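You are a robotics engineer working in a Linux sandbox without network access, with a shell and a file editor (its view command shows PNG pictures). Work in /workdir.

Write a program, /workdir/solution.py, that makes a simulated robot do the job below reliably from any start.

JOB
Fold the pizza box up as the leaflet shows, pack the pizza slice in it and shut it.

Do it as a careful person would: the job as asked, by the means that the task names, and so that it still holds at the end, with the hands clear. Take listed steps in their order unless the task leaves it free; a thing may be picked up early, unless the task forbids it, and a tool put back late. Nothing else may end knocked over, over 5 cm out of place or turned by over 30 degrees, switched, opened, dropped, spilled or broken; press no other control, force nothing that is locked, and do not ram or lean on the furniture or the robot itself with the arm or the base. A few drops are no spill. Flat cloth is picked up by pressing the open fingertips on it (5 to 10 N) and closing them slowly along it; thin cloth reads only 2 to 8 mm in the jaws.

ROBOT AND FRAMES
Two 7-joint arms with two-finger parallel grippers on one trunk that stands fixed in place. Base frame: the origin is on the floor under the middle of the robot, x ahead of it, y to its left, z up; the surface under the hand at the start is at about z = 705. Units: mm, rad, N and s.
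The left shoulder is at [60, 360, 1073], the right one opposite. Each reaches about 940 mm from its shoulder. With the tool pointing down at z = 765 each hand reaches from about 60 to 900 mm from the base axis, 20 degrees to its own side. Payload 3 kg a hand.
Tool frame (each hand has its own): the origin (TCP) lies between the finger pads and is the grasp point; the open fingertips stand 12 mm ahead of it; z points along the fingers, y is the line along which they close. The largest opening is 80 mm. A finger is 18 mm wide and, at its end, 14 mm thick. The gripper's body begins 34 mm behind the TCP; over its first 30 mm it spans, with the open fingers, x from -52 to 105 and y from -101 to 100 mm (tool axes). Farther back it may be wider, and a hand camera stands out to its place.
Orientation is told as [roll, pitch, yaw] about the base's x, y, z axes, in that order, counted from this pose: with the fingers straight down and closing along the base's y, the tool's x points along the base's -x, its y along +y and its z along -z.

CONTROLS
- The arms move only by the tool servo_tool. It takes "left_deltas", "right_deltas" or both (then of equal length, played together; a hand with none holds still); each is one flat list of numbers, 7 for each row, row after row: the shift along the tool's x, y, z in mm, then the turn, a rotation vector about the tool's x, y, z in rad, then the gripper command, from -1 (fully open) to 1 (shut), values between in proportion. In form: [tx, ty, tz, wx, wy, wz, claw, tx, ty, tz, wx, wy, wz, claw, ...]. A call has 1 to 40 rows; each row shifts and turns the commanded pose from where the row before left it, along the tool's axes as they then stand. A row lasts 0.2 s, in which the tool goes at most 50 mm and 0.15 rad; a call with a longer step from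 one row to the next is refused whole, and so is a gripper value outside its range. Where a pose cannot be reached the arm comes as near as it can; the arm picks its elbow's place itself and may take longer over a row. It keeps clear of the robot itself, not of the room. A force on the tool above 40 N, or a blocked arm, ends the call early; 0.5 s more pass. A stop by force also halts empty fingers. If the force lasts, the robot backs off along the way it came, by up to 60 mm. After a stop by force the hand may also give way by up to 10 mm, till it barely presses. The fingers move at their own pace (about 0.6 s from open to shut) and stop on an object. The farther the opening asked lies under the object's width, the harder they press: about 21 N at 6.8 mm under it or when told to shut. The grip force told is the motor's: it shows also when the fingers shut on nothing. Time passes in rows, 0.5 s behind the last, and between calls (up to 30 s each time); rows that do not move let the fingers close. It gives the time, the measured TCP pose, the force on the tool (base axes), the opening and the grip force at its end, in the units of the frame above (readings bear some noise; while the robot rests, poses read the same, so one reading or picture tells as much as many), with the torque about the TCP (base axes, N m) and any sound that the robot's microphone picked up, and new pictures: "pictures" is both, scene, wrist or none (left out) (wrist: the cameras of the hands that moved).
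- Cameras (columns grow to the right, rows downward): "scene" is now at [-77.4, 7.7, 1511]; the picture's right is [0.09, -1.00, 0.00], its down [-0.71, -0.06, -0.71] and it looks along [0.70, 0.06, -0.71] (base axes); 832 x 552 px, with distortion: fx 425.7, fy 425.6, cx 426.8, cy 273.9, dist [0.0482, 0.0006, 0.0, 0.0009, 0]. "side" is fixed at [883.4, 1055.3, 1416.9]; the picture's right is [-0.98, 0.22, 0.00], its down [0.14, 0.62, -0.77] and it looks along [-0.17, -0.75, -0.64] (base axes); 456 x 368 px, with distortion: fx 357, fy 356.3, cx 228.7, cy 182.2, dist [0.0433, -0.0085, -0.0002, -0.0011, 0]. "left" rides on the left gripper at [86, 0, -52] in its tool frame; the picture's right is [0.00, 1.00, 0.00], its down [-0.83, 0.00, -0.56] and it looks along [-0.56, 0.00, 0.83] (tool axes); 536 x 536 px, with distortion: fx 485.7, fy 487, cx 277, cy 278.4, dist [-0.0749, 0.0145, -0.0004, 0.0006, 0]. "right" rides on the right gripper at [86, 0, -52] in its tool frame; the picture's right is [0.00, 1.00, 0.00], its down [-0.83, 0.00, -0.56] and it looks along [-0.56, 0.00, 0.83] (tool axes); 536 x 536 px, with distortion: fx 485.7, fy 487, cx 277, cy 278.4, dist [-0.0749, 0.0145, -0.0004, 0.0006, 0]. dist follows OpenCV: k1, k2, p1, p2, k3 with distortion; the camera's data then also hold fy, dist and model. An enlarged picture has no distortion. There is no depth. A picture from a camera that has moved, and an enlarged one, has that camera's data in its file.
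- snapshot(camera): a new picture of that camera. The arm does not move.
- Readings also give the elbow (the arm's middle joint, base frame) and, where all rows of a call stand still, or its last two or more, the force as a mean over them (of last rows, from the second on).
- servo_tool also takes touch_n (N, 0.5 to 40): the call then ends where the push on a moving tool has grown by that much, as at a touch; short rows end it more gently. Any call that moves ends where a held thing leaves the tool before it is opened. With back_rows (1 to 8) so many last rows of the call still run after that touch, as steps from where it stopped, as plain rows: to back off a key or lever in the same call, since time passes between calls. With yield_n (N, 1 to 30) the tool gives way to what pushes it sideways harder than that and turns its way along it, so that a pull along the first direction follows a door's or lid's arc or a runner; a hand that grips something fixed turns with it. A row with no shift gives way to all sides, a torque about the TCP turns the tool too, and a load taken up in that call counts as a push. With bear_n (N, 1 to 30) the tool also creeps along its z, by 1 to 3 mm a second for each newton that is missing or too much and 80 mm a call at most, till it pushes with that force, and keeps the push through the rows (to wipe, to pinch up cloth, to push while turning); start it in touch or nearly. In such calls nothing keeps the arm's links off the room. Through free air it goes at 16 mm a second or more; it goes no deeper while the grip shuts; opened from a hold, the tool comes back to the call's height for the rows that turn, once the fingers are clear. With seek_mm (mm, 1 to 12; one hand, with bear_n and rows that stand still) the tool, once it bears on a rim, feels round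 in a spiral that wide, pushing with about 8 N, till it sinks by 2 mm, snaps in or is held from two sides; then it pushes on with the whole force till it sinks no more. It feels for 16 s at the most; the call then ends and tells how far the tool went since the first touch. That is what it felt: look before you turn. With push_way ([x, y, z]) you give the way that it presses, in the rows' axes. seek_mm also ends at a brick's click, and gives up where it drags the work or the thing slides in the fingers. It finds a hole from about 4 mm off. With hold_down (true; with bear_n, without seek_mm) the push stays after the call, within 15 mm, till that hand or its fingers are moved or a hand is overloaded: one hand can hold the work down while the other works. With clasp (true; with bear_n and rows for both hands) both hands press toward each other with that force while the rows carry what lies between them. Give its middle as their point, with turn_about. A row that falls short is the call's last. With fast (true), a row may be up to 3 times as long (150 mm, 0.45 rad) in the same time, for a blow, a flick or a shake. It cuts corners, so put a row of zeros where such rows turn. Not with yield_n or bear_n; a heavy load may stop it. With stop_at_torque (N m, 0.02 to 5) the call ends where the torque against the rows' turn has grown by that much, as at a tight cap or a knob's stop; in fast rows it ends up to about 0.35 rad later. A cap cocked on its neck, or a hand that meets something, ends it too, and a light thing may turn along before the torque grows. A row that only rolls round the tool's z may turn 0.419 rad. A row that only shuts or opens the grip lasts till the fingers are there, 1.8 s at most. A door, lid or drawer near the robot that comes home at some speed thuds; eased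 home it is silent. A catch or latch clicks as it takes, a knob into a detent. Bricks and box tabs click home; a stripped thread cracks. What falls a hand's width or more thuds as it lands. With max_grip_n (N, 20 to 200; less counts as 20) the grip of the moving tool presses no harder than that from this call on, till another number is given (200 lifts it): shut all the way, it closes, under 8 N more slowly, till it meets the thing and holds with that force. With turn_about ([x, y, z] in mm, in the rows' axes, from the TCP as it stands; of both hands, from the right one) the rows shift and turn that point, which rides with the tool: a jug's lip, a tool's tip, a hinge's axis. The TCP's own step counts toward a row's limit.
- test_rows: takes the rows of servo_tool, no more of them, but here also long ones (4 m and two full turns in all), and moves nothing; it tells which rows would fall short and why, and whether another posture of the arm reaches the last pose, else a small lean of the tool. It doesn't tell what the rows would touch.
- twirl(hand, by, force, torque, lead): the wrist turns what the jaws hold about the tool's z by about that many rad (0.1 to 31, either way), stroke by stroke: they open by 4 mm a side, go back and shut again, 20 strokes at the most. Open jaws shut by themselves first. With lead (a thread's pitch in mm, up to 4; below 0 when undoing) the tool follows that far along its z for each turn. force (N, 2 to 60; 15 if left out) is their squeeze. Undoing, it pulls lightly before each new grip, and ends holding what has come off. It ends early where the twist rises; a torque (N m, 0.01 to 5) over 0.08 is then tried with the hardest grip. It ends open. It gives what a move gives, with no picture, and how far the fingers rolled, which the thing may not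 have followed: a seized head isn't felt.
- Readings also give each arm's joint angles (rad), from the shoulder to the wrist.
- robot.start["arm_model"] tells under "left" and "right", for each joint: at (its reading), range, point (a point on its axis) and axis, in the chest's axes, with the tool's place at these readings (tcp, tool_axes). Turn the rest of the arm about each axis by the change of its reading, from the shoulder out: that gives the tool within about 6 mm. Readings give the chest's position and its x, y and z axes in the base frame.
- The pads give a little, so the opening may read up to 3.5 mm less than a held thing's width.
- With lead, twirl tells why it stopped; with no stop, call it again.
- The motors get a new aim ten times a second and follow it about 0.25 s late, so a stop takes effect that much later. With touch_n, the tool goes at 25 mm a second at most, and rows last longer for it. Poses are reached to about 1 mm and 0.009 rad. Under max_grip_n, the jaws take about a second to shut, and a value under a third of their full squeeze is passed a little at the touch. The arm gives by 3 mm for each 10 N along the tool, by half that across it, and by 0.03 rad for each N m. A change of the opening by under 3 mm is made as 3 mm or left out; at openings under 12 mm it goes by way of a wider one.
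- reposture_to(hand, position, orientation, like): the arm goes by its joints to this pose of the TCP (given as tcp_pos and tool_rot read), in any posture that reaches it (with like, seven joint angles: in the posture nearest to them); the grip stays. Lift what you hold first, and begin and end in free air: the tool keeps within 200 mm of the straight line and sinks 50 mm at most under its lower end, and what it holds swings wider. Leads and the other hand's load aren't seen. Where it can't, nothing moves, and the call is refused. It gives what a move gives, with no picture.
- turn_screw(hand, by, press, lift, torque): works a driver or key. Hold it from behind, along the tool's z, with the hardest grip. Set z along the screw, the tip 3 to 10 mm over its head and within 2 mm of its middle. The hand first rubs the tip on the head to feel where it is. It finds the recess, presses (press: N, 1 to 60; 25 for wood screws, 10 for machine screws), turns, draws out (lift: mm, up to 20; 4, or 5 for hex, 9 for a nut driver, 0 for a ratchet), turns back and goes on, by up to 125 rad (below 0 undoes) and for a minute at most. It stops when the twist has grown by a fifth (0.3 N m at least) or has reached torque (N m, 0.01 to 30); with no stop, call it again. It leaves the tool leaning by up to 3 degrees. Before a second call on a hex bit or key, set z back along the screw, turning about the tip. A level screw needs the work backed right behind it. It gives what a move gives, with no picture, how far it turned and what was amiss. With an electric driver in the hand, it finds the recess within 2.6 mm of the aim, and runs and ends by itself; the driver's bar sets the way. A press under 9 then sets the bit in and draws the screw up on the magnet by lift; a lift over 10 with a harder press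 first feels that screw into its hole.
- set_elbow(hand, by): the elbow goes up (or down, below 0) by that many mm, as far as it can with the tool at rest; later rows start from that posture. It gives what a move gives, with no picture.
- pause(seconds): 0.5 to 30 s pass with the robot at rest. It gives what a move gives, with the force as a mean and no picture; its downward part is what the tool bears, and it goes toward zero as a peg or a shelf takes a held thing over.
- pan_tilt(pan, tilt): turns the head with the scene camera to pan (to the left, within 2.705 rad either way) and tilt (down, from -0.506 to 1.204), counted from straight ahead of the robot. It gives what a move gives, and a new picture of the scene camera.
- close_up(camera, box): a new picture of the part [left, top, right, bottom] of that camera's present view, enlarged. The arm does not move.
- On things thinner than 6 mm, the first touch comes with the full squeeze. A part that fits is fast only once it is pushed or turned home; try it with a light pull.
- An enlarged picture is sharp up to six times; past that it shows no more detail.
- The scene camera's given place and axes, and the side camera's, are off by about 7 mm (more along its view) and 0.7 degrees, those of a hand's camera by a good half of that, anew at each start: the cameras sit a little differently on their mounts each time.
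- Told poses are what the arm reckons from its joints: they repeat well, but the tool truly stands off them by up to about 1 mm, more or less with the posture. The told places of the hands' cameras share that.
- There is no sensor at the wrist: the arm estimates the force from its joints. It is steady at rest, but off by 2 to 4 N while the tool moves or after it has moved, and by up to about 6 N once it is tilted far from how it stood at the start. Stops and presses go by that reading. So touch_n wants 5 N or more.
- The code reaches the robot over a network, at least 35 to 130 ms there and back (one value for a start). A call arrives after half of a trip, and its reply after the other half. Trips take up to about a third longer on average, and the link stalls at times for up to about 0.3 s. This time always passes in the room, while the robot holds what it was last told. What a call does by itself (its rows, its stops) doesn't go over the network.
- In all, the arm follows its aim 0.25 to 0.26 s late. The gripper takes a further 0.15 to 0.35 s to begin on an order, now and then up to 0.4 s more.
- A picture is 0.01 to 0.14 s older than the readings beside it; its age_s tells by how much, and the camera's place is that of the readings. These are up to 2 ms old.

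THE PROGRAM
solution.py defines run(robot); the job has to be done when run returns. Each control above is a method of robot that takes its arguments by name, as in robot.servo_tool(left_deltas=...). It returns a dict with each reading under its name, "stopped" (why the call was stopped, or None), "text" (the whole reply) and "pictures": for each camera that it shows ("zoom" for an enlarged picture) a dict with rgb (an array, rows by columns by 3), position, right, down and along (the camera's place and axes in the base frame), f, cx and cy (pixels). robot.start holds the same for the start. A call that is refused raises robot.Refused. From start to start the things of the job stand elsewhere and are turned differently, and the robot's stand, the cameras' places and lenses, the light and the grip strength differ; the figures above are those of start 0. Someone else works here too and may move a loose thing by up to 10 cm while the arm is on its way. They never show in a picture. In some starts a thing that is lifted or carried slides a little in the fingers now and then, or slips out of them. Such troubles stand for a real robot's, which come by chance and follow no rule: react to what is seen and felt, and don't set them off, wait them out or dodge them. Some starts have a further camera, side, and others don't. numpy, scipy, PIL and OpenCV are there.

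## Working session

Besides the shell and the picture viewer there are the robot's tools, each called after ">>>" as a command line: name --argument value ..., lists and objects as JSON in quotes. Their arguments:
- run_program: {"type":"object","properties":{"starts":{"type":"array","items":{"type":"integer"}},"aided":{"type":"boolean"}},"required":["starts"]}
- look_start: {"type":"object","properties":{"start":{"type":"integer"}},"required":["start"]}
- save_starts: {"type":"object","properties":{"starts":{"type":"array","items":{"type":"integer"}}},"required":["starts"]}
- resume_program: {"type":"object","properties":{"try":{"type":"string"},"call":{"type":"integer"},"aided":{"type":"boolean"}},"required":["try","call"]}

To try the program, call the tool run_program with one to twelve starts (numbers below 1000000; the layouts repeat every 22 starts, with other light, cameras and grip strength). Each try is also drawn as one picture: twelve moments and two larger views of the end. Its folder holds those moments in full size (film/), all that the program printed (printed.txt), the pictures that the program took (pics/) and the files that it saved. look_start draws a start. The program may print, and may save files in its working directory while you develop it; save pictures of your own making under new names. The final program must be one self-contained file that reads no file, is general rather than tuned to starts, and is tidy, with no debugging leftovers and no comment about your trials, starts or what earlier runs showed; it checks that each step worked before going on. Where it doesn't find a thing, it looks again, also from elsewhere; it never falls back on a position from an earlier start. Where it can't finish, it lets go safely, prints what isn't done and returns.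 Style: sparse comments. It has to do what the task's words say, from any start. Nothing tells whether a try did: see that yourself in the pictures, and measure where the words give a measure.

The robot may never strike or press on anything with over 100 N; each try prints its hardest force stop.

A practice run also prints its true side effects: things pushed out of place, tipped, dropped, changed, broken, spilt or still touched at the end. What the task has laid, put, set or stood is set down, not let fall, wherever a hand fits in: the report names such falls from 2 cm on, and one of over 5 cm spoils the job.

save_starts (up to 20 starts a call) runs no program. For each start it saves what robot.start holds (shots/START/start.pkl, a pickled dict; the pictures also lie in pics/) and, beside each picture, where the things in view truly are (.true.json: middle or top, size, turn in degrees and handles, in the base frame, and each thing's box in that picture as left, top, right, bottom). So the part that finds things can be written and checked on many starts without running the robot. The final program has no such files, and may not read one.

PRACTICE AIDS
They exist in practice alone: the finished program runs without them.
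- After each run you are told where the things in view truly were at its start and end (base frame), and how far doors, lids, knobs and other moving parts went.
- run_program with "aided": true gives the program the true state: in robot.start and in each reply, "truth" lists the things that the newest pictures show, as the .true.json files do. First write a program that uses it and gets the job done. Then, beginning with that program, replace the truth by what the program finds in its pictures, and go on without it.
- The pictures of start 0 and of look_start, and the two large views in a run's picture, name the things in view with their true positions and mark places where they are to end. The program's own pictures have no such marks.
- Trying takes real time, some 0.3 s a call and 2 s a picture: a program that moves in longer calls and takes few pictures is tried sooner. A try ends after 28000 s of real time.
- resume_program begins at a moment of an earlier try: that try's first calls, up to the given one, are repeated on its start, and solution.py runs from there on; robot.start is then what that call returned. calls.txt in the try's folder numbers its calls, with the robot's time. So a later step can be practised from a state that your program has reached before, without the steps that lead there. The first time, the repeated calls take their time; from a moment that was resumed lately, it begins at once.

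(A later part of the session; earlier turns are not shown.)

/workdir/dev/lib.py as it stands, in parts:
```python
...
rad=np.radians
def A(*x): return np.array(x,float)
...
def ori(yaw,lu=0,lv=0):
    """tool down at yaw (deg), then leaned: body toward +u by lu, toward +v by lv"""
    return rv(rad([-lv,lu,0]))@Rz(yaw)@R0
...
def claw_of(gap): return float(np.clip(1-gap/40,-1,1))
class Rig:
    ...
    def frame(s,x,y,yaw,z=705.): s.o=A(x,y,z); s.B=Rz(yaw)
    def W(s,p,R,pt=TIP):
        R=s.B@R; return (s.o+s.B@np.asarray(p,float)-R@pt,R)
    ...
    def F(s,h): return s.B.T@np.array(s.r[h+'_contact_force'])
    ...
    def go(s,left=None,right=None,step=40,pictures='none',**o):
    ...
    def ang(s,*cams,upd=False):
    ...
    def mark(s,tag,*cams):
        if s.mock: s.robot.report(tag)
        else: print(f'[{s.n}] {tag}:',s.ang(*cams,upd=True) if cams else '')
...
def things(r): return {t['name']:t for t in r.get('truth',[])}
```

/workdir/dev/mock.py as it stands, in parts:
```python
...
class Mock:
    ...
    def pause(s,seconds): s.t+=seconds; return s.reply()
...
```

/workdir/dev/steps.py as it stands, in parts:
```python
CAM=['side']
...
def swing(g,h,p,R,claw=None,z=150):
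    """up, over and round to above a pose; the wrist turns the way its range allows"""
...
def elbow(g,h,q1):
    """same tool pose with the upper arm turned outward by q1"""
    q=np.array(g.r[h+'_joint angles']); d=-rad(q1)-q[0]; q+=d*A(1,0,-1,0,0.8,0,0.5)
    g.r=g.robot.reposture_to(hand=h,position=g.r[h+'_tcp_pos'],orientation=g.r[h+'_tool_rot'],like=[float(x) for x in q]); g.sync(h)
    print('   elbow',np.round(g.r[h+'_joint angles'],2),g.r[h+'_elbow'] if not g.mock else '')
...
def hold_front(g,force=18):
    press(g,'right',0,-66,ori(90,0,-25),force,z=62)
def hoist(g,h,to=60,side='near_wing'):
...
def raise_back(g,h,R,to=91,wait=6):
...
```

```bash
cd /workdir; cat dev/steps.py; for f in e11 e14 e15; do echo "#### $f"; cat dev/$f.py; done
```

```text
CAM=['side']
Z=A(0,0,1)
def up(g,h,z=150):
    p,R=g.cmd[h]; return (A(p[0],p[1],max(p[2],705+z)),R)
SHOULDER={'left':A(60,360,1073),'right':A(60,-360,1073)}
def wound(h,p,R):
    az=np.degrees(np.arctan2(*(p-SHOULDER[h])[1::-1])); lo=az-(225 if h=='left' else 135)
    return (np.degrees(2*np.arctan2(*Rot.from_matrix(R@R0).as_quat()[2:]))-lo)%360+lo
def swing(g,h,p,R,claw=None,z=150):
    """up, over and round to above a pose; the wrist turns the way its range allows"""
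    if h in g.dirty:
        g.go(**{h:[(g.cmd[h][0]+25*Z,g.cmd[h][1],None,13),up(g,h,z)]}); g.sync(h)
    a=up(g,h,z); y0,y1=wound(h,*a),wound(h,p,R); b=A(p[0],p[1],max(p[2],705+z))
    n=int(abs(y1-y0)//100)
    g.go(**{h:[a]+[(a[0]+(b-a[0])*i/(n+1),ori(y0+(y1-y0)*i/(n+1)),claw) for i in range(1,n+1)]+[(b,R,claw)]})
    if h in g.dirty: g.sync(h); g.dirty.discard(h)
    return [(b,R,claw)]
def low(R,gap=0):
    """how far the lowest corner of the fingertips lies under their middle"""
    return 8*abs(R[2,0])+(gap/2+13)*abs(R[2,1])
def press(g,h,u,v,R,force=25,gap=80,z=3,hold=True):
    W=g.W; z+=low(R,gap); c=claw_of(gap)
    g.go(**{h:swing(g,h,*W((u,v,z+100),R),claw=c)+[(*W((u,v,z+12),R),c,25),(*W((u,v,z+1),R),c,5)]})
    if g.mock: return
    p,Q=g.cmd[h]
    g.go(**{h:[(p,Q)]*8},bear_n=force,hold_down=hold,push_way=[float(x) for x in Q.T@A(0,0,-1)])
def crease(g,name,at):
    """point on the crease, way out, way up, in the box frame"""
    par,c,n,_=PANELS[name]; n=A(*n,0); c=A(*c,1.5)+at*np.abs(n[[1,0,2]])
    if name=='top': c+=3.5*n
    Q,t=placed(par,g.a); return Q@c+t,Q@n,Q[:,2]
def lift(g,h,name,at,L,R,to=45,force=9,z=100):
    W=g.W; c,n,k=crease(g,name,at); s=-np.sign(R[:,1]@n); E=A(0,14*s,12); c[2]=0
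    P=lambda r,z:W(c+n*r+z*Z,R,E)
    g.go(**{h:swing(g,h,*P(L+10,80),claw=1,z=z)+[(*P(L+7,10),1,25),(*P(L+6,0 if g.mock else -2),1,2)]})
    z0=g.tip(h,E)[2]+0.4; r=L-4
    if not g.mock:
        g.go(**{h:[P(L+6,z0),P(L+3,z0)]},step=1.5); F0=g.F(h)@n
        for r in L-np.arange(0,20,1.5):
            g.go(**{h:[P(r,z0)]},step=1.5)
            if g.F(h)@n-F0>force or g.r['stopped']: break
        print('   edge',round(L-r,1),'F',g.F(h).round(1),'tip',g.tip(h,E).round(1))
    g.a[name]=to/2
    g.go(**{h:[(*P(r-(L-3)*(1-np.cos(rad(t))),z0+(L-3)*np.sin(rad(t))),1,1.5 if t<=10 else 2.5) for t in range(5,to+1,5)]})
    g.a[name]=to*0.45
    g.go(**{h:[(*P((L+4)*np.cos(rad(t)),(L+4)*np.sin(rad(t))),1,10) for t in np.linspace(to-10,30,4)]+[P(L+15,32)]})
def push(g,h,name,at,L,R,to=135,wait=8,d=15,more=0):
    W=g.W; c,n,k=crease(g,name,at); t0=g.a[name]+(g.a.get('inner',0) if name=='top' else 0); d=min(d,L*np.sin(rad(t0))-8)
    e=-np.round(R.T@n); wide=abs(e[1])
    def P(r,t,out=0):
        E=e*(14+d/3 if wide else 9.5)+A(0,0,12-d)
        if t>108: E=e*(14 if wide else 6)+A(0,0,12); r-=d*1.05
        return W(c+r*(n*np.cos(rad(t))+k*np.sin(rad(t)))-1.5*(k*np.cos(rad(t))-n*np.sin(rad(t)))+out*n,R,E)
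    p=P(L,t0+15,30)
    if Rot.from_matrix(g.cmd[h][1].T@p[1]).magnitude()>0.5: swing(g,h,*p,z=90)
    g.go(**{h:[(*p,1,15),(*P(L,t0,12),1,10)]})
    g.a[name]=0 if g.mock else 70
    g.go(**{h:[(*P(L-1,t),1,5) for t in np.linspace(t0,to,16)]})
    g.a[name]=to
    if g.mock: g.go(**{h:[P(L-1,to)]})
    else:
        if more: bear(g,h,more,15)
        print('   pushed',g.tip(h).round(1),g.F(h).round(1),g.ang(*CAM))
        if wait: g.robot.pause(seconds=wait)
    g.a[name]=t1=0.6*(to+(12 if more else 0))
    g.go(**{h:[(*P(L,t),1,8) for t in np.linspace(to,t1-15,7)]+[P(L,t1-15,20)]})
def drag(g,h,x,y,yaw,at=(0,30),force=15,lean=0):
    R=ori(-90 if h=='left' else 90,0,lean); W=g.W
    press(g,h,*at,R,force=force,hold=False); z=g.tip(h)[2]
    g.frame(x,y,yaw)
    g.go(**{h:[W((*at,z),R)]},step=15,bear_n=force); g.show(h,'dragged')
    g.go(**{h:[up(g,h,120)]})
def begin(robot):
    g=Rig(robot); T=things(robot.start); CAM[:]=[c for c in('side','scene') if c in robot.start['pictures']]
    c=A(*T['pizza box']['centre']); g.frame(c[0],c[1],T['pizza box']['yaw']); return g
def ear(g,h,name,yaw,to=138,wait=8,r=44,z=51):
    W=g.W; side=name.split('_')[0]; k=-1 if side=='near' else 1; j=-1 if name.endswith('front') else 1
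    Rt=placed(name,{side:90})[0].T@ori(yaw)
    def P(t,s=89,dz=0):
        Q,o=placed(name,{side:s,name:t}); return W(Q@A(k*(76.5+z),j*(70.7+r),1.5)+o+dz*Z,Q@Rt,A(0,0,0))
    t0=g.a.get(name,0); s0=g.a[side]; c=claw_of(40)
    g.go(**{h:swing(g,h,*P(t0,s0,45),claw=c,z=110)+[(*P(t0,s0),c,20),(*P(t0,s0),1)]},max_grip_n=20)
    g.go(**{h:[P(t0,s0)]*3+[P(t0)]})
    if not g.mock: print('   gap',g.r[h+'_finger_gap'],g.F(h).round(1))
    g.a[side]=89; g.a[name]=t0
    g.go(**{h:[P(t) for t in np.linspace(t0,to,20)]})
    g.a[name]=to
    if not g.mock:
        if wait: g.robot.pause(seconds=wait)
    g.a[name]=t1=0.6*to; g.a[side]=s0; c=claw_of(24)
    g.go(**{h:[P(t) for t in np.linspace(to,t1,8)]+[P(t1,s0)]+[(*P(t1,s0),c)]*3+[P(t1,s0,50)]})
def park(g,h):
    p=A(480,330,950) if h=='left' else A(480,-200,950); R=ori(-90 if h=='left' else 90)
    g.go(**{h:swing(g,h,p,R)})
def carry(g,h,yaw=0,to=93,psi=112,wait=8):
    W=g.W; t0,i0=g.a['top'],g.a.get('inner',0); b0=t0+i0; Rt=placed('inner',dict(top=90))[0].T@ori(yaw)
    def P(a,b,dz=0):
        ang=dict(front=a,top=t0*b/b0,inner=i0*b/b0); Q,o=placed('inner',ang)
        return W(Q@A(0,-190,1.5)+o+dz*Z,Q@Rt,A(0,0,0))
    c=claw_of(40)
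    g.go(**{h:swing(g,h,*P(0,b0,45),claw=c,z=110)+[(*P(0,b0),c,20),(*P(0,b0),1)]},max_grip_n=20)
    g.go(**{h:[P(0,b0)]*3})
    if not g.mock: print('   gap',g.r[h+'_finger_gap'],g.F(h).round(1))
    B=lambda a:b0+(psi-b0)*a/to-a
    for a0,a1 in((0,30),(30,60),(60,to)):
        g.go(**{h:[(*P(a,B(a)),1,5) for a in np.linspace(a0,a1,5)]})
    g.robot.pause(seconds=wait)
    a,b=55,psi-55; c=claw_of(40)
    g.go(**{h:[P(x,psi-x) for x in np.linspace(to,a,5)]+[(*P(a,b),c)]*3+[P(a,b,40)]})
def wall(g,v,z,l,gap):
    return g.W((0,v,z),ori(0,0,-l),A(0,-gap/2,12))
def bear(g,h,f,n=12,**o):
    g.go(**{h:[g.cmd[h]]*n},bear_n=f,**o)
def roll(g,h):
    P=lambda v,z,l,gap=45:(*wall(g,v,z,l,gap),claw_of(gap))
    def sh(t):
        if not g.mock: print('  ',t,'gap',g.r[h+'_finger_gap'],g.tip(h)[2].round(1),g.F(h).round(1),g.ang(*CAM[:1]))
    p=P(-165,58,40)
    g.go(**{h:swing(g,h,*P(-180,110,40)[:2],claw=p[2],z=130)+[(*p,20)]},max_grip_n=200)
    for v,z,l,a,b in((-122,41,42,55,100),(-98,43,46,65,100),(-77,45,46,88,80),(-76.5,52,20,90,100),(-76.5,55,0,90,120)):
        if g.mock: g.a.update(front=a,top=b/2,inner=b/2)
        g.go(**{h:[(*P(v,z,l),5)]})
    g.a.update(front=90,top=90,inner=90)
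    if g.mock: g.go(**{h:[P(-76,21,0)]}); return
    sh('0'); bear(g,h,10); sh(10); bear(g,h,15); sh(15)
    g.go(**{h:[(g.cmd[h][0]+9*Z,g.cmd[h][1])]}); g.sync(h); g.dirty.discard(h)
    g.go(**{h:[P(-76,22,0,x) for x in np.arange(42,17,-3)]+[(*wall(g,-76,22,0,20),1)]*4}); sh('shut')
    for k in range(6):
        G=g.r[h+'_finger_gap']
        if G<10.5: break
        g.go(**{h:[(*wall(g,-76,22,l,max(G-2-abs(i)/3,9.4)),1) for i,l in enumerate((2,4,6,8,10,12,12,12,9,6,3,0,0,0))]}); sh('rock')
def seat(g,h):
    g.go(**{h:[(*wall(g,-77,22,0,13),claw_of(13))]*5}); bear(g,h,22)
    print('   seated',g.tip(h).round(1),g.F(h).round(1),g.ang(*CAM[:1]))
    g.go(**{h:[(g.cmd[h][0]+12*Z,g.cmd[h][1],claw_of(24),4)]}); g.sync(h); g.dirty.discard(h)
def shift(g,h,x,y,yaw):
    W=g.W; P=lambda z=0:W((0,-70.6,26+z),ori(0))
    g.go(**{h:[P(),(*P(),1)]+[P()]*3},max_grip_n=200)
    if not g.mock: print('   gap',g.r[h+'_finger_gap'])
    g.frame(x,y,yaw); c=claw_of(24)
    g.go(**{h:[(*P(0.5),1,12),P()]+[(*P(),c)]*4+[P(70)]})
def yaw_of(g): return np.degrees(np.arctan2(g.B[1,0],g.B[0,0]))
def slide(g,x,y,yaw,force=8):
    W=g.W; spot={'left':((0,215),ori(-90)),'right':((-45,-100),ori(0,-15))}
    for h,(at,R) in spot.items(): press(g,h,*at,R,force=force,gap=0,hold=False)
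    z={h:g.tip(h)[2] for h in spot}; a=A(*g.o[:2],yaw_of(g)); d=(A(x,y,yaw)-a)*(1 if g.mock else 1.08); way={h:[] for h in spot}
    n=int(max(np.hypot(*d[:2])+4*abs(d[2]),12)//12)
    for i in range(1,n+1):
        g.frame(*(a+d*i/n))
        for h,(at,R) in spot.items(): way[h].append(W((*at,z[h]),R))
    g.go(**way,bear_n=force)
    for h in spot: swing(g,h,*g.cmd[h])
def elbow(g,h,q1):
    """same tool pose with the upper arm turned outward by q1"""
    q=np.array(g.r[h+'_joint angles']); d=-rad(q1)-q[0]; q+=d*A(1,0,-1,0,0.8,0,0.5)
    g.r=g.robot.reposture_to(hand=h,position=g.r[h+'_tcp_pos'],orientation=g.r[h+'_tool_rot'],like=[float(x) for x in q]); g.sync(h)
    print('   elbow',np.round(g.r[h+'_joint angles'],2),g.r[h+'_elbow'] if not g.mock else '')
def sweep(g,c,n,L,R,t,out=0,d=15):
    """pose of shut fingers that hold a panel of length L, hinged at c, at the angle t"""
    e=-np.round(R.T@n); wide=abs(e[1]); E=e*(14+d/3 if wide else 9.5)+A(0,0,12-d)
    if t>108: E=e*(14 if wide else 6)+A(0,0,12); L-=d*1.05
    co,si=np.cos(rad(t)),np.sin(rad(t))
    return g.W(c+L*(n*co+Z*si)-1.5*(Z*co-n*si)+out*n,R,E)
def hold_front(g,force=18):
    press(g,'right',0,-66,ori(90,0,-25),force,z=62)
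def hoist(g,h,to=60,side='near_wing'):
    k=-1 if side=='near_wing' else 1; w=g.a[side]; Rt=placed(side,{side:90})[0].T@ori(-90,0,3)
    def P(b,dz=0):
        Q,o=placed(side,{side:w,'back':b}); R=rv([-rad(b)/3,0,0])@Q@Rt
        return g.W(Q@A(k*(72+37),212,1.5)+o+dz*Z,R,A(0,0,0))
    c=claw_of(30)
    g.go(**{h:swing(g,h,*P(0,45),claw=c,z=110)+[(*P(0),c,20),(*P(0),1)]+[P(0)]*3},max_grip_n=20)
    if not g.mock: print('   gap',g.r[h+'_finger_gap'],g.F(h).round(1))
    for b in np.linspace(0,to,7)[1:]:
        g.a['back']=b-5
        g.go(**{h:[(*P(x),1,8) for x in(b-to/12,b)]})
    if not g.mock: print('   hoisted',g.F(h).round(1),g.ang(*CAM)); g.robot.pause(seconds=5)
    g.a['back']=b=0.58*to
    if g.mock: g.a['back']=0
    g.go(**{h:[(*P(x),1,8) for x in np.linspace(to,b,5)]+[(*P(b),c)]*3+[P(b,60)]}); g.a['back']=b
def raise_back(g,h,R,to=91,wait=6):
    c,n=A(0,74.1,1.5),A(0,1,0); t0=g.a['back']+0.7*g.a.get('lid',0); P=lambda t,out=0:sweep(g,c,n,197,R,t,out)
    p=P(t0,25)
    g.go(**{h:swing(g,h,*p,claw=1,z=250)+[(*p,1,25)]})
    for t in np.linspace(t0,to,7)[1:]:
        g.a['back']=t
        g.go(**{h:[(*P(x),1,8) for x in(t-(to-t0)/12,t)]})
    if not g.mock: print('   back',g.F(h).round(1),g.ang(*CAM))
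    if wait:
        g.robot.pause(seconds=wait)
        g.go(**{h:[(*P(t),1,15) for t in np.linspace(to,54,5)]+[P(54,25)]}); g.a['back']=54
#### e11
def run(robot):
    g=begin(robot); h='right'
    for t in((600,210,-20),(565,185,0),(565,185,0)):
        slide(g,*t); g.mark('slide',*CAM)
    swing(g,'left',*g.W((-100,100,200),ori(-90)))
    press(g,'right',0,-168,ori(90,0,-15),25); g.mark('hold',*CAM)
    for name,k in(('near',1),('far',-1)):
        lift(g,'left',name,-35,59.3,ori(-90,5*k,2),to=65); g.mark('lift',*CAM)
        if g.a[name]<15: return
        push(g,'left',name,-35,59.3,ori(-90,0,2),135,6,more=24); g.mark('push',*CAM)
    press(g,'right',0,-182,ori(90,0,-18),12)
    for n,y in(('far_back',-90),('near_back',90)):
        ear(g,'left',n,y); g.mark(n,*CAM)
    press(g,'left',0,155,ori(-90,0,20),12); g.mark('hold',*CAM)
    for n in('near_front','far_front'):
        ear(g,'right',n,90,to=145); g.mark(n,*CAM)
    press(g,'left',0,155,ori(-90,0,20),22)
    lift(g,h,'top',0,61,ori(0,0,5),to=70); g.mark('lift',*CAM)
    push(g,h,'top',0,61,ori(0),to=140); g.mark('push',*CAM)
    carry(g,h); g.mark('carry',*CAM)
#### e14
def run(robot):
    g=Rig(robot); CAM[:]=['side','scene']
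    yc,ll,at,q1=robot.args if g.mock and robot.args else (5,5,32,55)
    if g.mock:
        g.frame(571,188,0); g.a.update(near=89,far=89,near_front=90,near_back=81,far_front=90,far_back=81,front=90,top=90,inner=90)
        press(g,'left',0,155,ori(-90,0,20),22); g.go(right=swing(g,'right',*wall(g,-76,22,0,10))+[wall(g,-76,22,0,10)])
    g.mark('x',*CAM)
    if not g.mock: seat(g,'right')
    g.dirty.add('left'); swing(g,'left',*g.W((-50,250,150),ori(-90))); g.mark('seat',*CAM)
    elbow(g,'left',q1)
    shift(g,'right',575,80,yc); g.mark('shift',*CAM)
    press(g,'right',0,152,ori(90,0,-25),24,gap=44); g.mark('hold',*CAM)
    for name,k in(('near_wing',1),('far_wing',-1)):
        lift(g,'left',name,at,48,ori(-90,5*k,ll),to=65); g.mark('lift',*CAM)
        if g.a[name]<15: return
        push(g,'left',name,at,48,ori(-90,0,ll),160,8,d=12); g.mark('push',*CAM); print(np.round(g.r['left_joint angles'],2))
    name='flap'
    lift(g,'left',name,0,49.5,ori(0,0,-5),to=65); g.mark('lift',*CAM)
    if g.a[name]<15: return
    push(g,'left',name,0,49.5,ori(-90,0,10),160,6,d=12,more=12); g.mark('push',*CAM); print(np.round(g.r['left_joint angles'],2))
#### e15
def run(robot):
    g=Rig(robot); CAM[:]=['side','scene']
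    if g.mock:
        g.frame(578,81,5); g.a.update(near=89,far=89,near_front=90,near_back=81,far_front=90,far_back=81,front=90,top=90,inner=90,near_wing=95,far_wing=95,flap=103)
        swing(g,'left',*g.W((-50,250,150),ori(-90))); elbow(g,'left',55)
    g.mark('x',*CAM); g.dirty|={'left','right'}
    swing(g,'left',*g.W((-50,280,150),ori(-90)))
    hold_front(g); g.mark('hold',*CAM)
    hoist(g,'left'); g.mark('hoist',*CAM)
    raise_back(g,'left',ori(-90,0,10)); g.mark('back',*CAM)
    swing(g,'left',*g.W((-50,330,250),ori(-90)),z=250)
    for R,p in((ori(0,-34),A(600,-125,850)),(ori(90),A(682,-160,800))):
        swing(g,'right',p,R,claw=-1,z=p[2]-705); g.go(right=[(p,R)],pictures='wrist')
    print(things(g.r).get('pizza slice'))
```

```bash
cd /workdir; cat runs/036_start0/printed.txt; sed -n '278,330p' runs/036_start0/calls.txt | cut -c1-150; ls runs/036_start0 runs/036_start0/pics | head -60; cat dev/mock.py; cat dev/kin.py; cat dev/util.py
```

```text
[0] x: far=89 far_back=81 far_wing=95 flap=103 front=90 inner=89 near=89 near_back=81 near_front=90 near_wing=95 top=90 @578,81,5
[8] hold:  @577,81,5
   gap 2.9 [ 3.  -0.6 -2. ]
   hoisted [ 1.   3.2 -0.8] back=53 far_back=87 lid=6 near_back=87 @578,81,6 tilt2
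[21] hoist: far_back=81 lid=4 near_back=81 @578,82,6
   back [-0.3  0.2 -0.5]  @578,81,5
[34] back:  @578,81,5
{'name': 'pizza slice', 'centre': [682.0, -125.0, 726.0], 'size': [50.0, 103.0, 33.0], 'yaw': -88.0, 'tilt': 0, 'foot_top_z': [710.0, 743.0]}
278 555.5 s pause
279 558.0 s servo_tool
280 558.1 s snapshot
281 558.1 s snapshot
282 559.7 s servo_tool
283 560.9 s servo_tool
284 562.4 s servo_tool
285 564.5 s servo_tool
286 566.7 s servo_tool
287 568.9 s servo_tool
288 569.1 s snapshot
289 569.1 s snapshot
290 570.5 s servo_tool
291 573.7 s servo_tool
292 575.1 s servo_tool
293 576.4 s servo_tool
294 578.0 s servo_tool
295 579.3 s servo_tool
296 580.7 s servo_tool
297 582.0 s servo_tool
298 582.1 s snapshot
299 582.2 s snapshot
300 587.8 s pause
301 591.3 s servo_tool
302 591.4 s snapshot
303 591.4 s snapshot
304 593.4 s servo_tool
305 595.4 s servo_tool
306 597.3 s servo_tool
307 598.7 s servo_tool
308 600.0 s servo_tool
309 601.4 s servo_tool
310 602.7 s servo_tool
311 604.1 s servo_tool
312 604.2 s snapshot
313 604.2 s snapshot
314 610.8 s pause
315 614.2 s servo_tool
316 614.2 s snapshot
317 614.3 s snapshot
318 616.1 s servo_tool
319 617.5 s servo_tool
320 620.8 s servo_tool
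321 621.6 s servo_tool
322 624.9 s servo_tool
323 625.7 s servo_tool
runs/036_start0:
calls.txt
film
film.png
log.txt
pics
printed.txt
solution.py

runs/036_start0/pics:
328_side.json
328_side.png
329_scene.json
329_scene.png
336_side.json
336_side.png
337_scene.json
337_scene.png
346_side.json
346_side.png
347_scene.json
347_scene.png
350_side.json
350_side.png
351_scene.json
351_scene.png
360_side.json
360_side.png
361_scene.json
361_scene.png
364_side.json
364_side.png
365_scene.json
365_scene.png
369_right.json
369_right.png
371_right.json
371_right.png
import sys,pickle,os; sys.path.insert(0,'/workdir/dev')
from kin import *
import cv2
def hand_boxes(gap):
    B=[((-24,-102,-70),(24,102,-34),'body'),((-32,-104,-100),(32,104,-70),'body'),((-52,-16,-82),(-30,16,-45),'block'),((72,-16,-76),(105,16,-41),'cam'),((30,-6,-92),(80,6,-62),'cam')]
    g=gap/2
    for k in(-1,1):
        for w,z0,z1,n in((14,0,12,'tip'),(19,-12,0,'tip'),(26,-34,-12,'tip')):
            B.append(((-9.5,min(k*g,k*(g+w)),z0),(9.5,max(k*g,k*(g+w)),z1),n))
    return B
def box_pts(B,st=12):
    P=[]
    for lo,hi,n in B:
        ax=[np.linspace(a,b,int(np.ceil((b-a)/st))+1) for a,b in zip(lo,hi)]
        P.append(np.stack(np.meshgrid(*ax),-1).reshape(-1,3))
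    return np.vstack(P)
def sdf(B,P):
    D=[]
    for lo,hi,n in B:
        c=(np.add(lo,hi))/2; h=(np.subtract(hi,lo))/2; d=np.abs(P-c)-h
        D.append((np.linalg.norm(np.maximum(d,0),axis=1)+np.minimum(d.max(1),0)).min())
    return np.array(D)
class Mock:
    Refused=Exception; mock=True
    def __init__(s,start,mod):
        s.start=pickle.load(open(f'/workdir/shots/{start}/start.pkl','rb')); s.mod=mod
        s.arm={h:Arm(s.start['arm_model'][h],np.array(s.start['chest position']),h) for h in('left','right')}
        s.q={h:np.array(s.arm[h].q0) for h in s.arm}; s.pose={h:(np.array(s.start[h+'_tcp_pos']),mod.rpy(s.start[h+'_tool_rot'])) for h in s.arm}
        s.gap={h:80. for h in s.arm}; s.t=0; s.worst={}; s.g=None; s.plate=None; s.quiet=False; s.all=[]
        s.pts={}
        for n,(_,_,_,o) in mod.PANELS.items():
            o=np.array(o,np.float32); U,V=np.meshgrid(np.arange(o[:,0].min(),o[:,0].max()+1,6),np.arange(o[:,1].min(),o[:,1].max()+1,6))
            P=[(u,v) for u,v in zip(U.ravel(),V.ravel()) if cv2.pointPolygonTest(o,(float(u),float(v)),False)>=0]
            for a,b in zip(o,np.roll(o,1,0)): P+=list(np.linspace(a,b,int(np.linalg.norm(a-b)/4)+2))
            s.pts[n]=np.c_[np.array(P),np.full(len(P),1.5)]
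    def note(s,k,v,w=''):
        if k not in s.worst or v<s.worst[k][0]: s.worst[k]=(v,w)
    def check(s,moved):
        g=s.g; S={h:s.arm[h].spheres(s.q[h]) for h in s.arm}; B={h:hand_boxes(s.gap[h]) for h in s.arm}
        HP={h:box_pts(B[h])@s.pose[h][1].T+s.pose[h][0] for h in s.arm}
        d=np.linalg.norm(S['left'][0][:,None]-S['right'][0][None],axis=2)-S['left'][1][:,None]-S['right'][1][None]
        s.note('arms',d.min(),'%d-%d'%np.unravel_index(d.argmin(),d.shape))
        for h,o in(('left','right'),('right','left')):
            d=np.linalg.norm(HP[h][:,None]-S[o][0][None],axis=2)-S[o][1]; s.note('arms',d.min(),h[0]+'hand-%d'%d.min(0).argmin())
            d=sdf(B[o],(HP[h]-s.pose[o][0])@s.pose[o][1]); s.note('arms',d.min(),o[0]+B[o][d.argmin()][2])
        for h in s.arm:
            p,R=s.pose[h]; Bb=[b for b in B[h] if b[2]!='tip']
            s.note(h[0]+'tab',min((box_pts(Bb,300)@R.T+p)[:,2].min(),(S[h][0][:,2]-S[h][1]).min())-705)
            if g is not None:
                for n,P in s.pts.items():
                    Q,t=s.mod.placed(n,g.a); Pw=(P@Q.T+t)@g.B.T+g.o
                    d=sdf(Bb,(Pw-p)@R)-1.5; s.note(h[0]+'box',d.min(),Bb[d.argmin()][2]+'/'+n)
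                    d=np.linalg.norm(Pw[:,None]-S[h][0][None],axis=2)-S[h][1]; s.note(h[0]+'box',d.min(),'arm/'+n)
            if s.plate is not None:
                P=HP[h]; r=np.hypot(*(P[:,:2]-s.plate).T)
                s.note('plate',min(np.maximum(r-85,P[:,2]-722).min(),np.maximum(r-58,P[:,2]-743).min()))
    def report(s,tag):
        lim={'arms':15,'ltab':8,'rtab':8,'lbox':4,'rbox':4,'lreach':12,'rreach':12,'llim':5,'rlim':5,'plate':8,'lerr':-1,'rerr':-1,'lhop':-15,'rhop':-15}
        bad={k:v for k,v in s.worst.items() if v[0]<lim[k]}
        s.all.append((tag,dict(s.worst)))
        if not s.quiet: print(f'{tag:14s}',' '.join(f"{'**' if k in bad else ''}{k}={v[0]:.0f}{'('+v[1]+')' if v[1] else ''}" for k,v in sorted(s.worst.items()) if v[0]<lim[k]+(20 if lim[k]>0 else 0)))
        s.worst={}
    def reply(s,stopped=None):
        r=dict(s.start); r['stopped']=stopped; r['text']=''; r['t']=s.t
        for h in s.arm:
            p,R=s.pose[h]; r[h+'_tcp_pos']=list(p); r[h+'_tool_rot']=list(Rot.from_matrix(R@s.mod.R0).as_euler('xyz')); r[h+'_finger_gap']=s.gap[h]; r[h+'_joint angles']=list(s.q[h])
        return r
    def servo_tool(s,left_deltas=None,right_deltas=None,**o):
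        D={h:np.reshape(d,(-1,7)) for h,d in(('left',left_deltas),('right',right_deltas)) if d}
        n=len(next(iter(D.values()))); assert n<=40; acc=99
        for i in range(n):
            for h in D:
                x=D[h][i]; assert np.linalg.norm(x[:3])<=50 and np.linalg.norm(x[3:6])<=0.15
                p,R=s.pose[h]; p=p+R@x[:3]; R=R@Rot.from_rotvec(x[3:6]).as_matrix(); s.pose[h]=(p,R); s.gap[h]=40*(1-x[6])
                a=s.arm[h]; q,e=a.ik(p,R,s.q[h]); s.note(h[0]+'hop',-np.degrees(np.abs(q-s.q[h]).max())/2); s.q[h]=q; s.note(h[0]+'err',-e)
                P=a.fk(q)[2]; s.note(h[0]+'reach',719.4-np.linalg.norm(P[4]-P[0]))
                m=np.minimum(q-a.lim[:,0],a.lim[:,1]-q); s.note(h[0]+'lim',np.degrees(m.min()),'q%d'%(m.argmin()+1))
                acc+=np.linalg.norm(x[:3])+200*np.linalg.norm(x[3:6])
            if acc>15 or i==n-1: s.check(D); acc=0
        s.t+=0.2*n+0.6
        return s.reply()
    def reposture_to(s,hand,position,orientation,like):
        s.q[hand]=s.arm[hand].ik(*s.pose[hand],like,200)[0]; return s.reply()
    def pause(s,seconds): s.t+=seconds; return s.reply()
    def snapshot(s,camera): return s.reply()
if __name__=='__main__':
    import importlib.util
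    os.chdir('/tmp')
    sp=importlib.util.spec_from_file_location('sol','/workdir/solution.py'); mod=importlib.util.module_from_spec(sp); sp.loader.exec_module(mod)
    m=Mock(int(sys.argv[1]),mod); m.args=[float(x) for x in sys.argv[2:]]
    from util import truth
    m.start['truth']=list(truth(int(sys.argv[1])).values())
    T=truth(int(sys.argv[1])%22); m.plate=np.array(T['pizza plate']['centre'][:2])
    mod.run(m); print('t',m.t)
import numpy as np
from scipy.spatial.transform import Rotation as Rot
class Arm:
    def __init__(s,m,chest,side):
        s.side=side
        s.q0=np.array(m['at']); s.lim=np.array(m['range']); s.pt=np.array(m['point'])+chest
        s.ax=np.array(m['axis'],float); s.ax/=np.linalg.norm(s.ax,axis=1)[:,None]
        s.tcp=np.array(m['tcp'])+chest; s.R=Rot.from_matrix(np.array(m['tool_axes']).T).as_matrix()
        s.K=[np.cross(np.eye(3),a) for a in s.ax]
    def fk(s,q):
        R=np.eye(3); t=np.zeros(3); P=[]; Z=[]
        for i in range(7):
            P.append(R@s.pt[i]+t); Z.append(R@s.ax[i])
            d=q[i]-s.q0[i]; K=s.K[i]; Q=np.eye(3)+np.sin(d)*K+(1-np.cos(d))*K@K
            t=t+R@(s.pt[i]-Q@s.pt[i]); R=R@Q
        return R@s.tcp+t,R@s.R,np.array(P),np.array(Z)
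    def ik(s,p,R,q,n=60):
        q=np.array(q,float)
        for k in range(n):
            p1,R1,P,Z=s.fk(q)
            e=np.r_[(p-p1)/300,Rot.from_matrix(R@R1.T).as_rotvec()]
            if np.abs(e).max()<3e-4 and k: break
            J=np.vstack([np.cross(Z,p1-P).T/300,Z.T])
            Ji=J.T@np.linalg.inv(J@J.T+1e-3*np.eye(6))
            dq=Ji@e
            dq*=min(1,0.25/(np.abs(dq).max()+1e-9))
            q=np.clip(q+dq,s.lim[:,0],s.lim[:,1])
        return q,np.abs(e).max()*300
    def spheres(s,q):
        p,R,P,Z=s.fk(q)
        el,wr=P[3],P[4]
        f=Z[4]*np.sign(Z[4]@(wr-el)); b=Z[5]*(-1 if s.side=='left' else 1)
        e=np.cross(R[:,2],Z[5]); e*=np.sign(e@(p-wr))
        S=[(el+Z[3]*k,62) for k in(-45,45)]
        S+=[(wr-f*k,58) for k in(300,250,200)]
        S+=[(wr-f*170+b*35,55),(wr-f*120+b*75,48),(wr-f*60+b*82,46),(wr+b*75,55),(wr+b*10,55),(wr+e*45,55)]
        S+=[(p+R@[0,0,-k],r) for k,r in((250,46),(205,50),(165,48),(135,48))]
        S+=[(p+R@[-50,50 if s.side=='left' else -50,-133],32)]
        return np.array([c for c,r in S]),np.array([r for c,r in S],float)
import json, pickle, glob, numpy as np, cv2
from PIL import Image
def load(path):
    c=json.load(open(path.replace('.png','.json')))
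    c={k:(np.array(v) if isinstance(v,list) else v) for k,v in c.items()}
    c['rgb']=np.array(Image.open(path).convert('RGB'))
    return c
def project(c,P):
    d=np.asarray(P,float)-c['position']
    z=d@c['along']; x=d@c['right']/z; y=d@c['down']/z
    if c.get('dist') is not None:
        k1,k2,p1,p2,k3=c['dist']; r2=x*x+y*y; g=1+k1*r2+k2*r2*r2+k3*r2**3
        x,y=x*g+2*p1*x*y+p2*(r2+2*x*x), y*g+p1*(r2+2*y*y)+2*p2*x*y
    return np.stack([c['f']*x+c['cx'],c.get('fy',c['f'])*y+c['cy']],-1)
def ortho(c,o,yaw,ur,vr,z,s):
    u=np.arange(ur[0],ur[1],1/s); v=np.arange(vr[0],vr[1],1/s)
    V,U=np.meshgrid(v,u)
    P=np.stack([o[0]+U*np.cos(yaw)-V*np.sin(yaw),o[1]+U*np.sin(yaw)+V*np.cos(yaw),np.full_like(U,z)],-1)
    m=project(c,P).astype(np.float32)
    return cv2.remap(c['rgb'],m[...,0],m[...,1],cv2.INTER_CUBIC)
def truth(s):
    T={}
    for f in glob.glob(f'/workdir/shots/{s}/pics/*.true.json'):
        for t in json.load(open(f))['things']: T[t['name']]=t
    return T
```

View /workdir/runs/036_start0/pics/371_right.png

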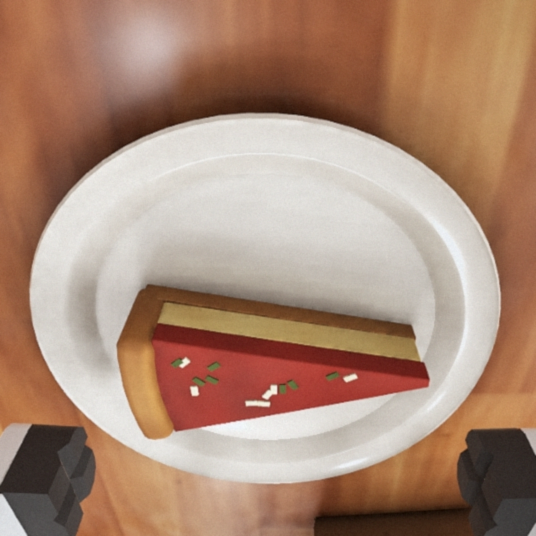

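View /workdir/runs/036_start0/pics/369_right.png

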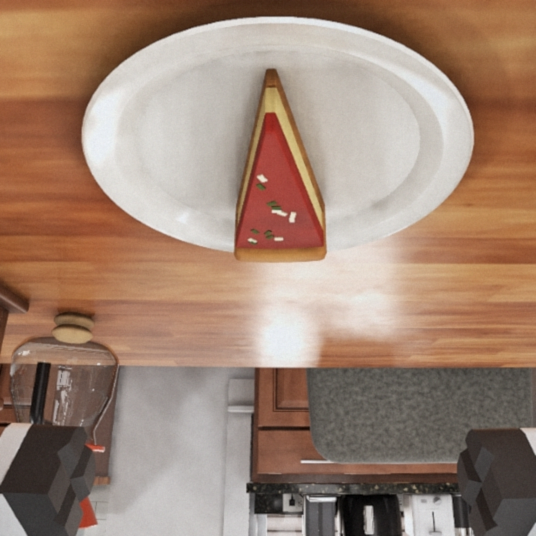

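View /workdir/runs/036_start0/pics/364_side.png

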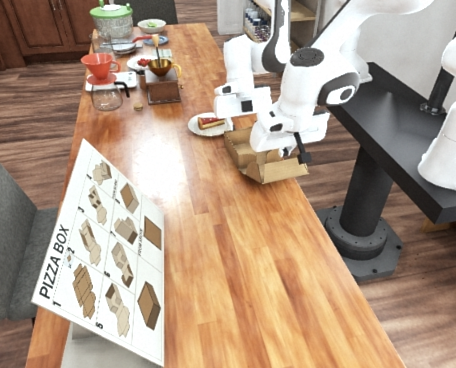

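```bash
cd /workdir; python3 - <<'E'
s=open('dev/steps.py').read()
i=s.index('def raise_back')
s=s[:i]+'''def raise_back(g,h,to=91,wait=6,t0=12):
    c,n=A(0,74.1,1.5),A(0,1,0)
    def P(t,out=0):
        l=np.interp(t,(20,85),(30,8)); R=ori(-90,0,l)
        return g.W(c+197*(n*np.cos(rad(t))+Z*np.sin(rad(t)))+out*n,R,A(-11,0,-3))
    p=P(t0,15); g.a['back']=b=0.5*g.a['back']
    g.go(**{h:swing(g,h,*P(t0,45),claw=1,z=170)+[(*p,1,25)]})
    for t in np.linspace(t0,to,7)[1:]:
        g.a['back']=max(t,b)
        g.go(**{h:[(*P(x),1,8) for x in(t-(to-t0)/12,t)]})
    if not g.mock: print('   back',g.F(h).round(1),g.ang(*CAM))
    if wait:
        g.robot.pause(seconds=wait)
        g.go(**{h:[(*P(t),1,15) for t in np.linspace(to,50,5)]+[P(50,35)]}); g.a['back']=52
'''
open('dev/steps.py','w').write(s)
E
cat > dev/e16.py <<'E'
def run(robot):
    g=Rig(robot); CAM[:]=['side','scene']; h='right'
    if g.mock:
        g.frame(578,81,5); g.a.update(near=89,far=89,near_front=90,near_back=81,far_front=90,far_back=81,front=90,top=90,inner=90,near_wing=95,far_wing=95,flap=103)
        swing(g,'left',*g.W((-50,250,150),ori(-90))); elbow(g,'left',55)
    g.mark('x',*CAM); g.dirty|={'left','right'}
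    swing(g,'left',*g.W((-50,280,150),ori(-90)))
    hold_front(g); g.mark('hold',*CAM)
    hoist(g,'left',48); g.mark('hoist',*CAM)
    if g.mock: g.a['back']=40
    raise_back(g,'left'); g.mark('back',*CAM)
    swing(g,'left',*g.W((-50,330,250),ori(-90)),z=250)
    R=ori(2); p=A(690,-124.7,705+5+18+12)
    g.go(right=swing(g,h,p,R,claw=claw_of(50))+[(p,R,None,20)]); g.mark('at slice')
    for w in(44,41,38,35,32):
        g.go(right=[(p,R,claw_of(w))]*4); print(w,g.r['right_finger_gap'],g.r.get('right_gripper_force'))
        if not g.mock and g.r['right_gripper_force']>3: break
    g.go(right=[(p+60*Z,R,None,10)],pictures='wrist'); print(g.r['right_finger_gap'],g.r.get('right_gripper_force'),g.F(h),things(g.r).get('pizza slice'))
E
dev/mk steps e16; python3 dev/mock.py 0
```

```text
   elbow [-0.96  0.19  0.99  2.57 -0.34  0.5  -1.16] 
x              
hold           
hoist          arms=21(11-8) lbox=10(body/near_wing)
back           lbox=17(block/flap) ltab=17
at slice       **plate=-15
44 44.0 0.1
41 41.0 0.1
38 38.0 0.1
35 35.0 0.1
32 32.0 0.1
32.0 0.1 [0. 0. 0.] {'name': 'pizza slice', 'centre': [682.0, -125.0, 726.0], 'size': [50.0, 103.0, 33.0], 'yaw': -88.0, 'tilt': 0, 'foot_top_z': [710.0, 743.0]}
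t 68.79999999999998
```

>>> resume_program --try "035_start0" --call 279 --aided true

```text
start 0: the program ran to its end; ended at 636 s after 48 calls; force stops 0; side effects: pizza slice is still touched; picture: runs/037_start0/film.png
truly, at the start (base frame, mm): pizza box middle [685.0, 222.0, 706.0], turned 1.0 degrees; pizza slice middle [682.0, -125.0, 726.0], turned -88.0 degrees; pizza box inside top [685.0, 224.0, 708.0], turned 1.0 degrees; pizza box left back ear middle [578.0, 321.0, 706.0], turned to 0.0 degrees (shut 90.0, open 0.0); pizza box left lid wing middle [588.0, 426.0, 706.0], turned to 0.0 degrees (shut 90.0, open 0.0); pizza box left side middle [579.0, 221.0, 706.0], turned to -0.0 degrees (shut 90.0, open 0.0); pizza box back wall middle [684.0, 326.0, 706.0], turned to -0.0 degrees (shut 90.0, open 0.0); pizza box lid middle [682.0, 424.0, 706.0], turned to 0.0 degrees (shut 90.0, open 0.0); pizza box left front ear middle [581.0, 120.0, 706.0], turned to -0.0 degrees (shut 90.0, open 0.0); pizza box lid flap middle [681.0, 518.0, 706.0], turned to 0.0 degrees (shut 90.0, open 0.0); pizza plate middle [687.0, -125.0, 714.0], turned -88.0 degrees; pizza box right back ear middle [790.0, 324.0, 706.0], turned to 0.0 degrees (shut 90.0, open 0.0); pizza box front wall middle [687.0, 118.0, 706.0], turned to -0.0 degrees (shut 90.0, open 0.0); pizza box right lid wing middle [776.0, 429.0, 706.0], turned to 0.0 degrees (shut 90.0, open 0.0); pizza box inner wall middle [688.0, 53.0, 706.0], turned to -0.0 degrees (shut 90.0, open 0.0); pizza box right side middle [791.0, 224.0, 706.0], turned to -0.0 degrees (shut 90.0, open 0.0)
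truly, at the end (base frame, mm): pizza box middle [579.0, 81.0, 706.0], turned 5.0 degrees; pizza slice middle [684.0, -126.0, 782.0], turned -88.0 degrees; pizza box inside top [579.0, 82.0, 708.0], turned 5.0 degrees; pizza plate middle [687.0, -125.0, 714.0], turned -88.0 degrees; pizza box wall top middle [585.0, 10.0, 766.0], turned to 89.9 degrees (shut 90.0, open 0.0); pizza box front wall middle [586.0, 7.0, 736.0], turned to 89.5 degrees (shut 90.0, open 0.0); pizza box lid flap middle [560.0, 285.0, 846.0], turned to 103.0 degrees (shut 90.0, open 0.0); pizza box inner wall middle [585.0, 14.0, 736.0], turned to 89.4 degrees (shut 90.0, open 0.0); pizza box right side middle [655.0, 88.0, 736.0], turned to 89.2 degrees (shut 90.0, open 0.0); pizza box left lid wing middle [493.0, 236.0, 804.0], turned to 93.3 degrees (shut 90.0, open 0.0); pizza box lid middle [563.0, 255.0, 785.0], turned to 8.9 degrees (shut 90.0, open 0.0); pizza box right lid wing middle [634.0, 249.0, 804.0], turned to 94.5 degrees (shut 90.0, open 0.0); pizza box left side middle [502.0, 74.0, 736.0], turned to 89.2 degrees (shut 90.0, open 0.0); pizza box right back ear middle [619.0, 158.0, 736.0], turned to 84.4 degrees (shut 90.0, open 0.0); coffee mill drawer middle [818.0, -420.0, 737.0], slid to 0.0 (shut 0.0, open 75.0); pizza box left back ear middle [524.0, 149.0, 736.0], turned to 84.4 degrees (shut 90.0, open 0.0)
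truly, parts that move: pizza box left back ear turns from 90 (shut) to 0 (open) degrees: 0 at the start, 0 to 88.6 on the way, 84.4 at the end; pizza box left lid wing turns from 90 (shut) to 0 (open) degrees: 0 at the start, 0 to 94.6 on the way, 93.3 at the end; pizza box left side turns from 90 (shut) to 0 (open) degrees: -0 at the start, -0 to 89.3 on the way, 89.2 at the end; pizza box back wall turns from 90 (shut) to 0 (open) degrees: -0 at the start, -0 to 76 on the way, 33.3 at the end; pizza box lid turns from 90 (shut) to 0 (open) degrees: 0 at the start, -1.7 to 28.1 on the way, 8.9 at the end; pizza box left front ear turns from 90 (shut) to 0 (open) degrees: -0 at the start, -0 to -0 on the way, -0 at the end; pizza box lid flap turns from 90 (shut) to 0 (open) degrees: 0 at the start, 0 to 103 on the way, 103 at the end; pizza box right back ear turns from 90 (shut) to 0 (open) degrees: 0 at the start, 0 to 88.6 on the way, 84.4 at the end
[0] x: far=89 far_back=81 far_wing=95 flap=103 front=90 inner=89 near=89 near_back=81 near_wing=95 top=90 @578,81,5
[8] hold:  @577,80,5
   gap 2.9 [ 1.6 -1.6 -0.9]
   hoisted [ 1.   1.7 -1.3] back=37 far_back=85 lid=12 near_back=85 @578,81,6 tilt2
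[21] hoist: back=11 far_back=81 lid=2 near_back=81 @578,82,6
   back [ 0.8  0.9 -1. ] back=75 far_back=88 lid=24 near_back=88 @579,81,5
[34] back: back=34 far_back=84 lid=9 near_back=84 @579,81,5
[40] at slice: 
44 43.5 0.0
41 40.5 0.1
38 37.6 0.1
35 34.9 0.9
  ! 634.0 stopped in row 4 (right hand): the held thing left the tool; the commanded pose is now the measured one
32 28.1 12.4
32.5 1.4 [-0.31465092  0.93327102 -2.3       ] {'name': 'pizza slice', 'centre': [684.0, -126.0, 783.0], 'size': [50.0, 103.0, 33.0], 'yaw': -88.0, 'tilt': 0, 'foot_top_z': [766.0, 799.0]}
```

```bash
cd /workdir; tail -n 75 runs/037_start0/log.txt | grep -v '^left\|^chest\|^head\|joint\|elbow' | cut -c1-250; tail -12 runs/037_start0/calls.txt; ls runs/037_start0/pics | tail -4
```

```text
t: 632.6
right_tcp_pos: [689.3, -124.7, 739.4]
right_tool_rot: [-0.001, -0.002, 0.038]
right_contact_force: [-1.1, 1.4, -0.1]
right_mean force: [-1.08, 1.38, -0.14]
right_wrist_torque: [-0.2, -0.07, 0.06]
right_finger_gap: 34.9
right_gripper_force: 0.9

t: 634.0
right_tcp_pos: [689.5, -124.7, 739.7]
right_tool_rot: [-0.001, -0.002, 0.038]
right_contact_force: [-0.8, 1.6, 0.1]
right_mean force: [-1.01, 1.46, -0.07]
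right_wrist_torque: [-0.2, -0.12, 0.04]
right_finger_gap: 28.1
right_gripper_force: 12.4
stopped in row 4 (right hand): the held thing left the tool; the commanded pose is now the measured one

t: 635.9
right_tcp_pos: [690.1, -125.2, 799.9]
right_tool_rot: [-0.001, 0.0, 0.038]
right_contact_force: [-0.4, 0.9, -2.3]
right_wrist_torque: [-0.15, 0.0, -0.01]
right_finger_gap: 32.5
right_gripper_force: 1.4

316 618.4 s snapshot
317 618.5 s snapshot
318 620.2 s servo_tool
319 621.6 s servo_tool
320 625.0 s servo_tool
321 626.9 s servo_tool
322 628.5 s servo_tool
323 629.9 s servo_tool
324 631.2 s servo_tool
325 632.6 s servo_tool
326 634.0 s servo_tool
327 635.9 s servo_tool
366_scene.json
366_scene.png
376_right.json
376_right.png
```

View /workdir/runs/037_start0/film.png

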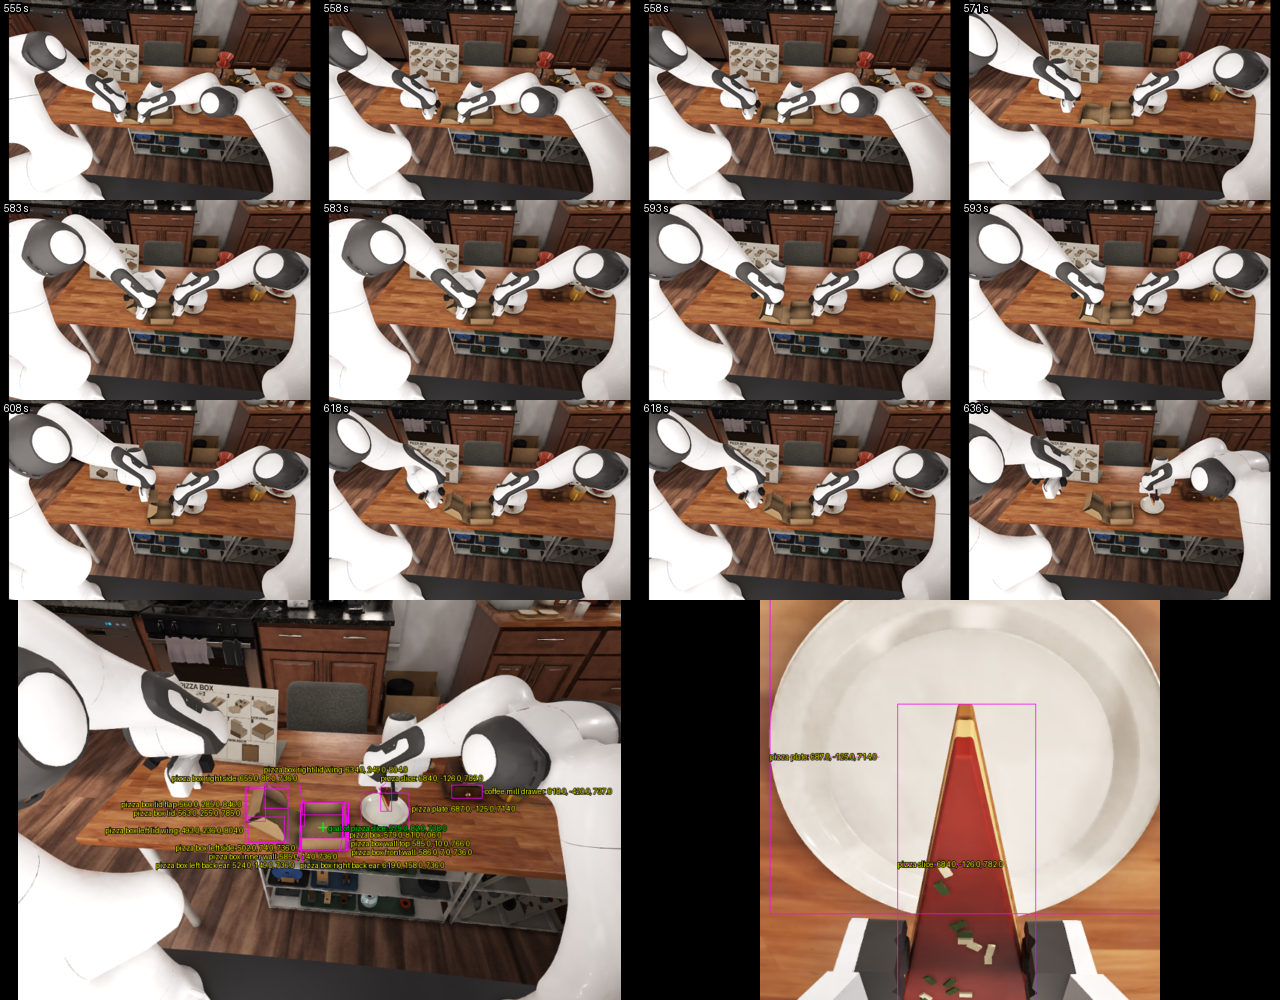

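```bash
cd /workdir
cat > dev/e17.py <<'E'
def run(robot):
    g=Rig(robot); h='right'; p,R=g.cmd[h]
    def rd(): return f"{g.r['right_finger_gap']}/{g.r['right_gripper_force']}"
    for w in(35,34,33,32,31,35,0,35):
        g.go(right=[(p,R,claw_of(46))]*4,max_grip_n=20); o=[]
        for k in range(4):
            g.go(right=[(p,R,claw_of(w))]*(2 if k else 1)); o.append(rd())
        print(w,*o)
    g.go(right=[(p,R,claw_of(46))]*4+[(p+60*Z,R)],pictures='wrist'); print(things(g.r).get('pizza slice'))
E
dev/mk steps e17; sed -n '320,324p' runs/037_start0/calls.txt
```

```text
320 625.0 s servo_tool
321 626.9 s servo_tool
322 628.5 s servo_tool
323 629.9 s servo_tool
324 631.2 s servo_tool
```

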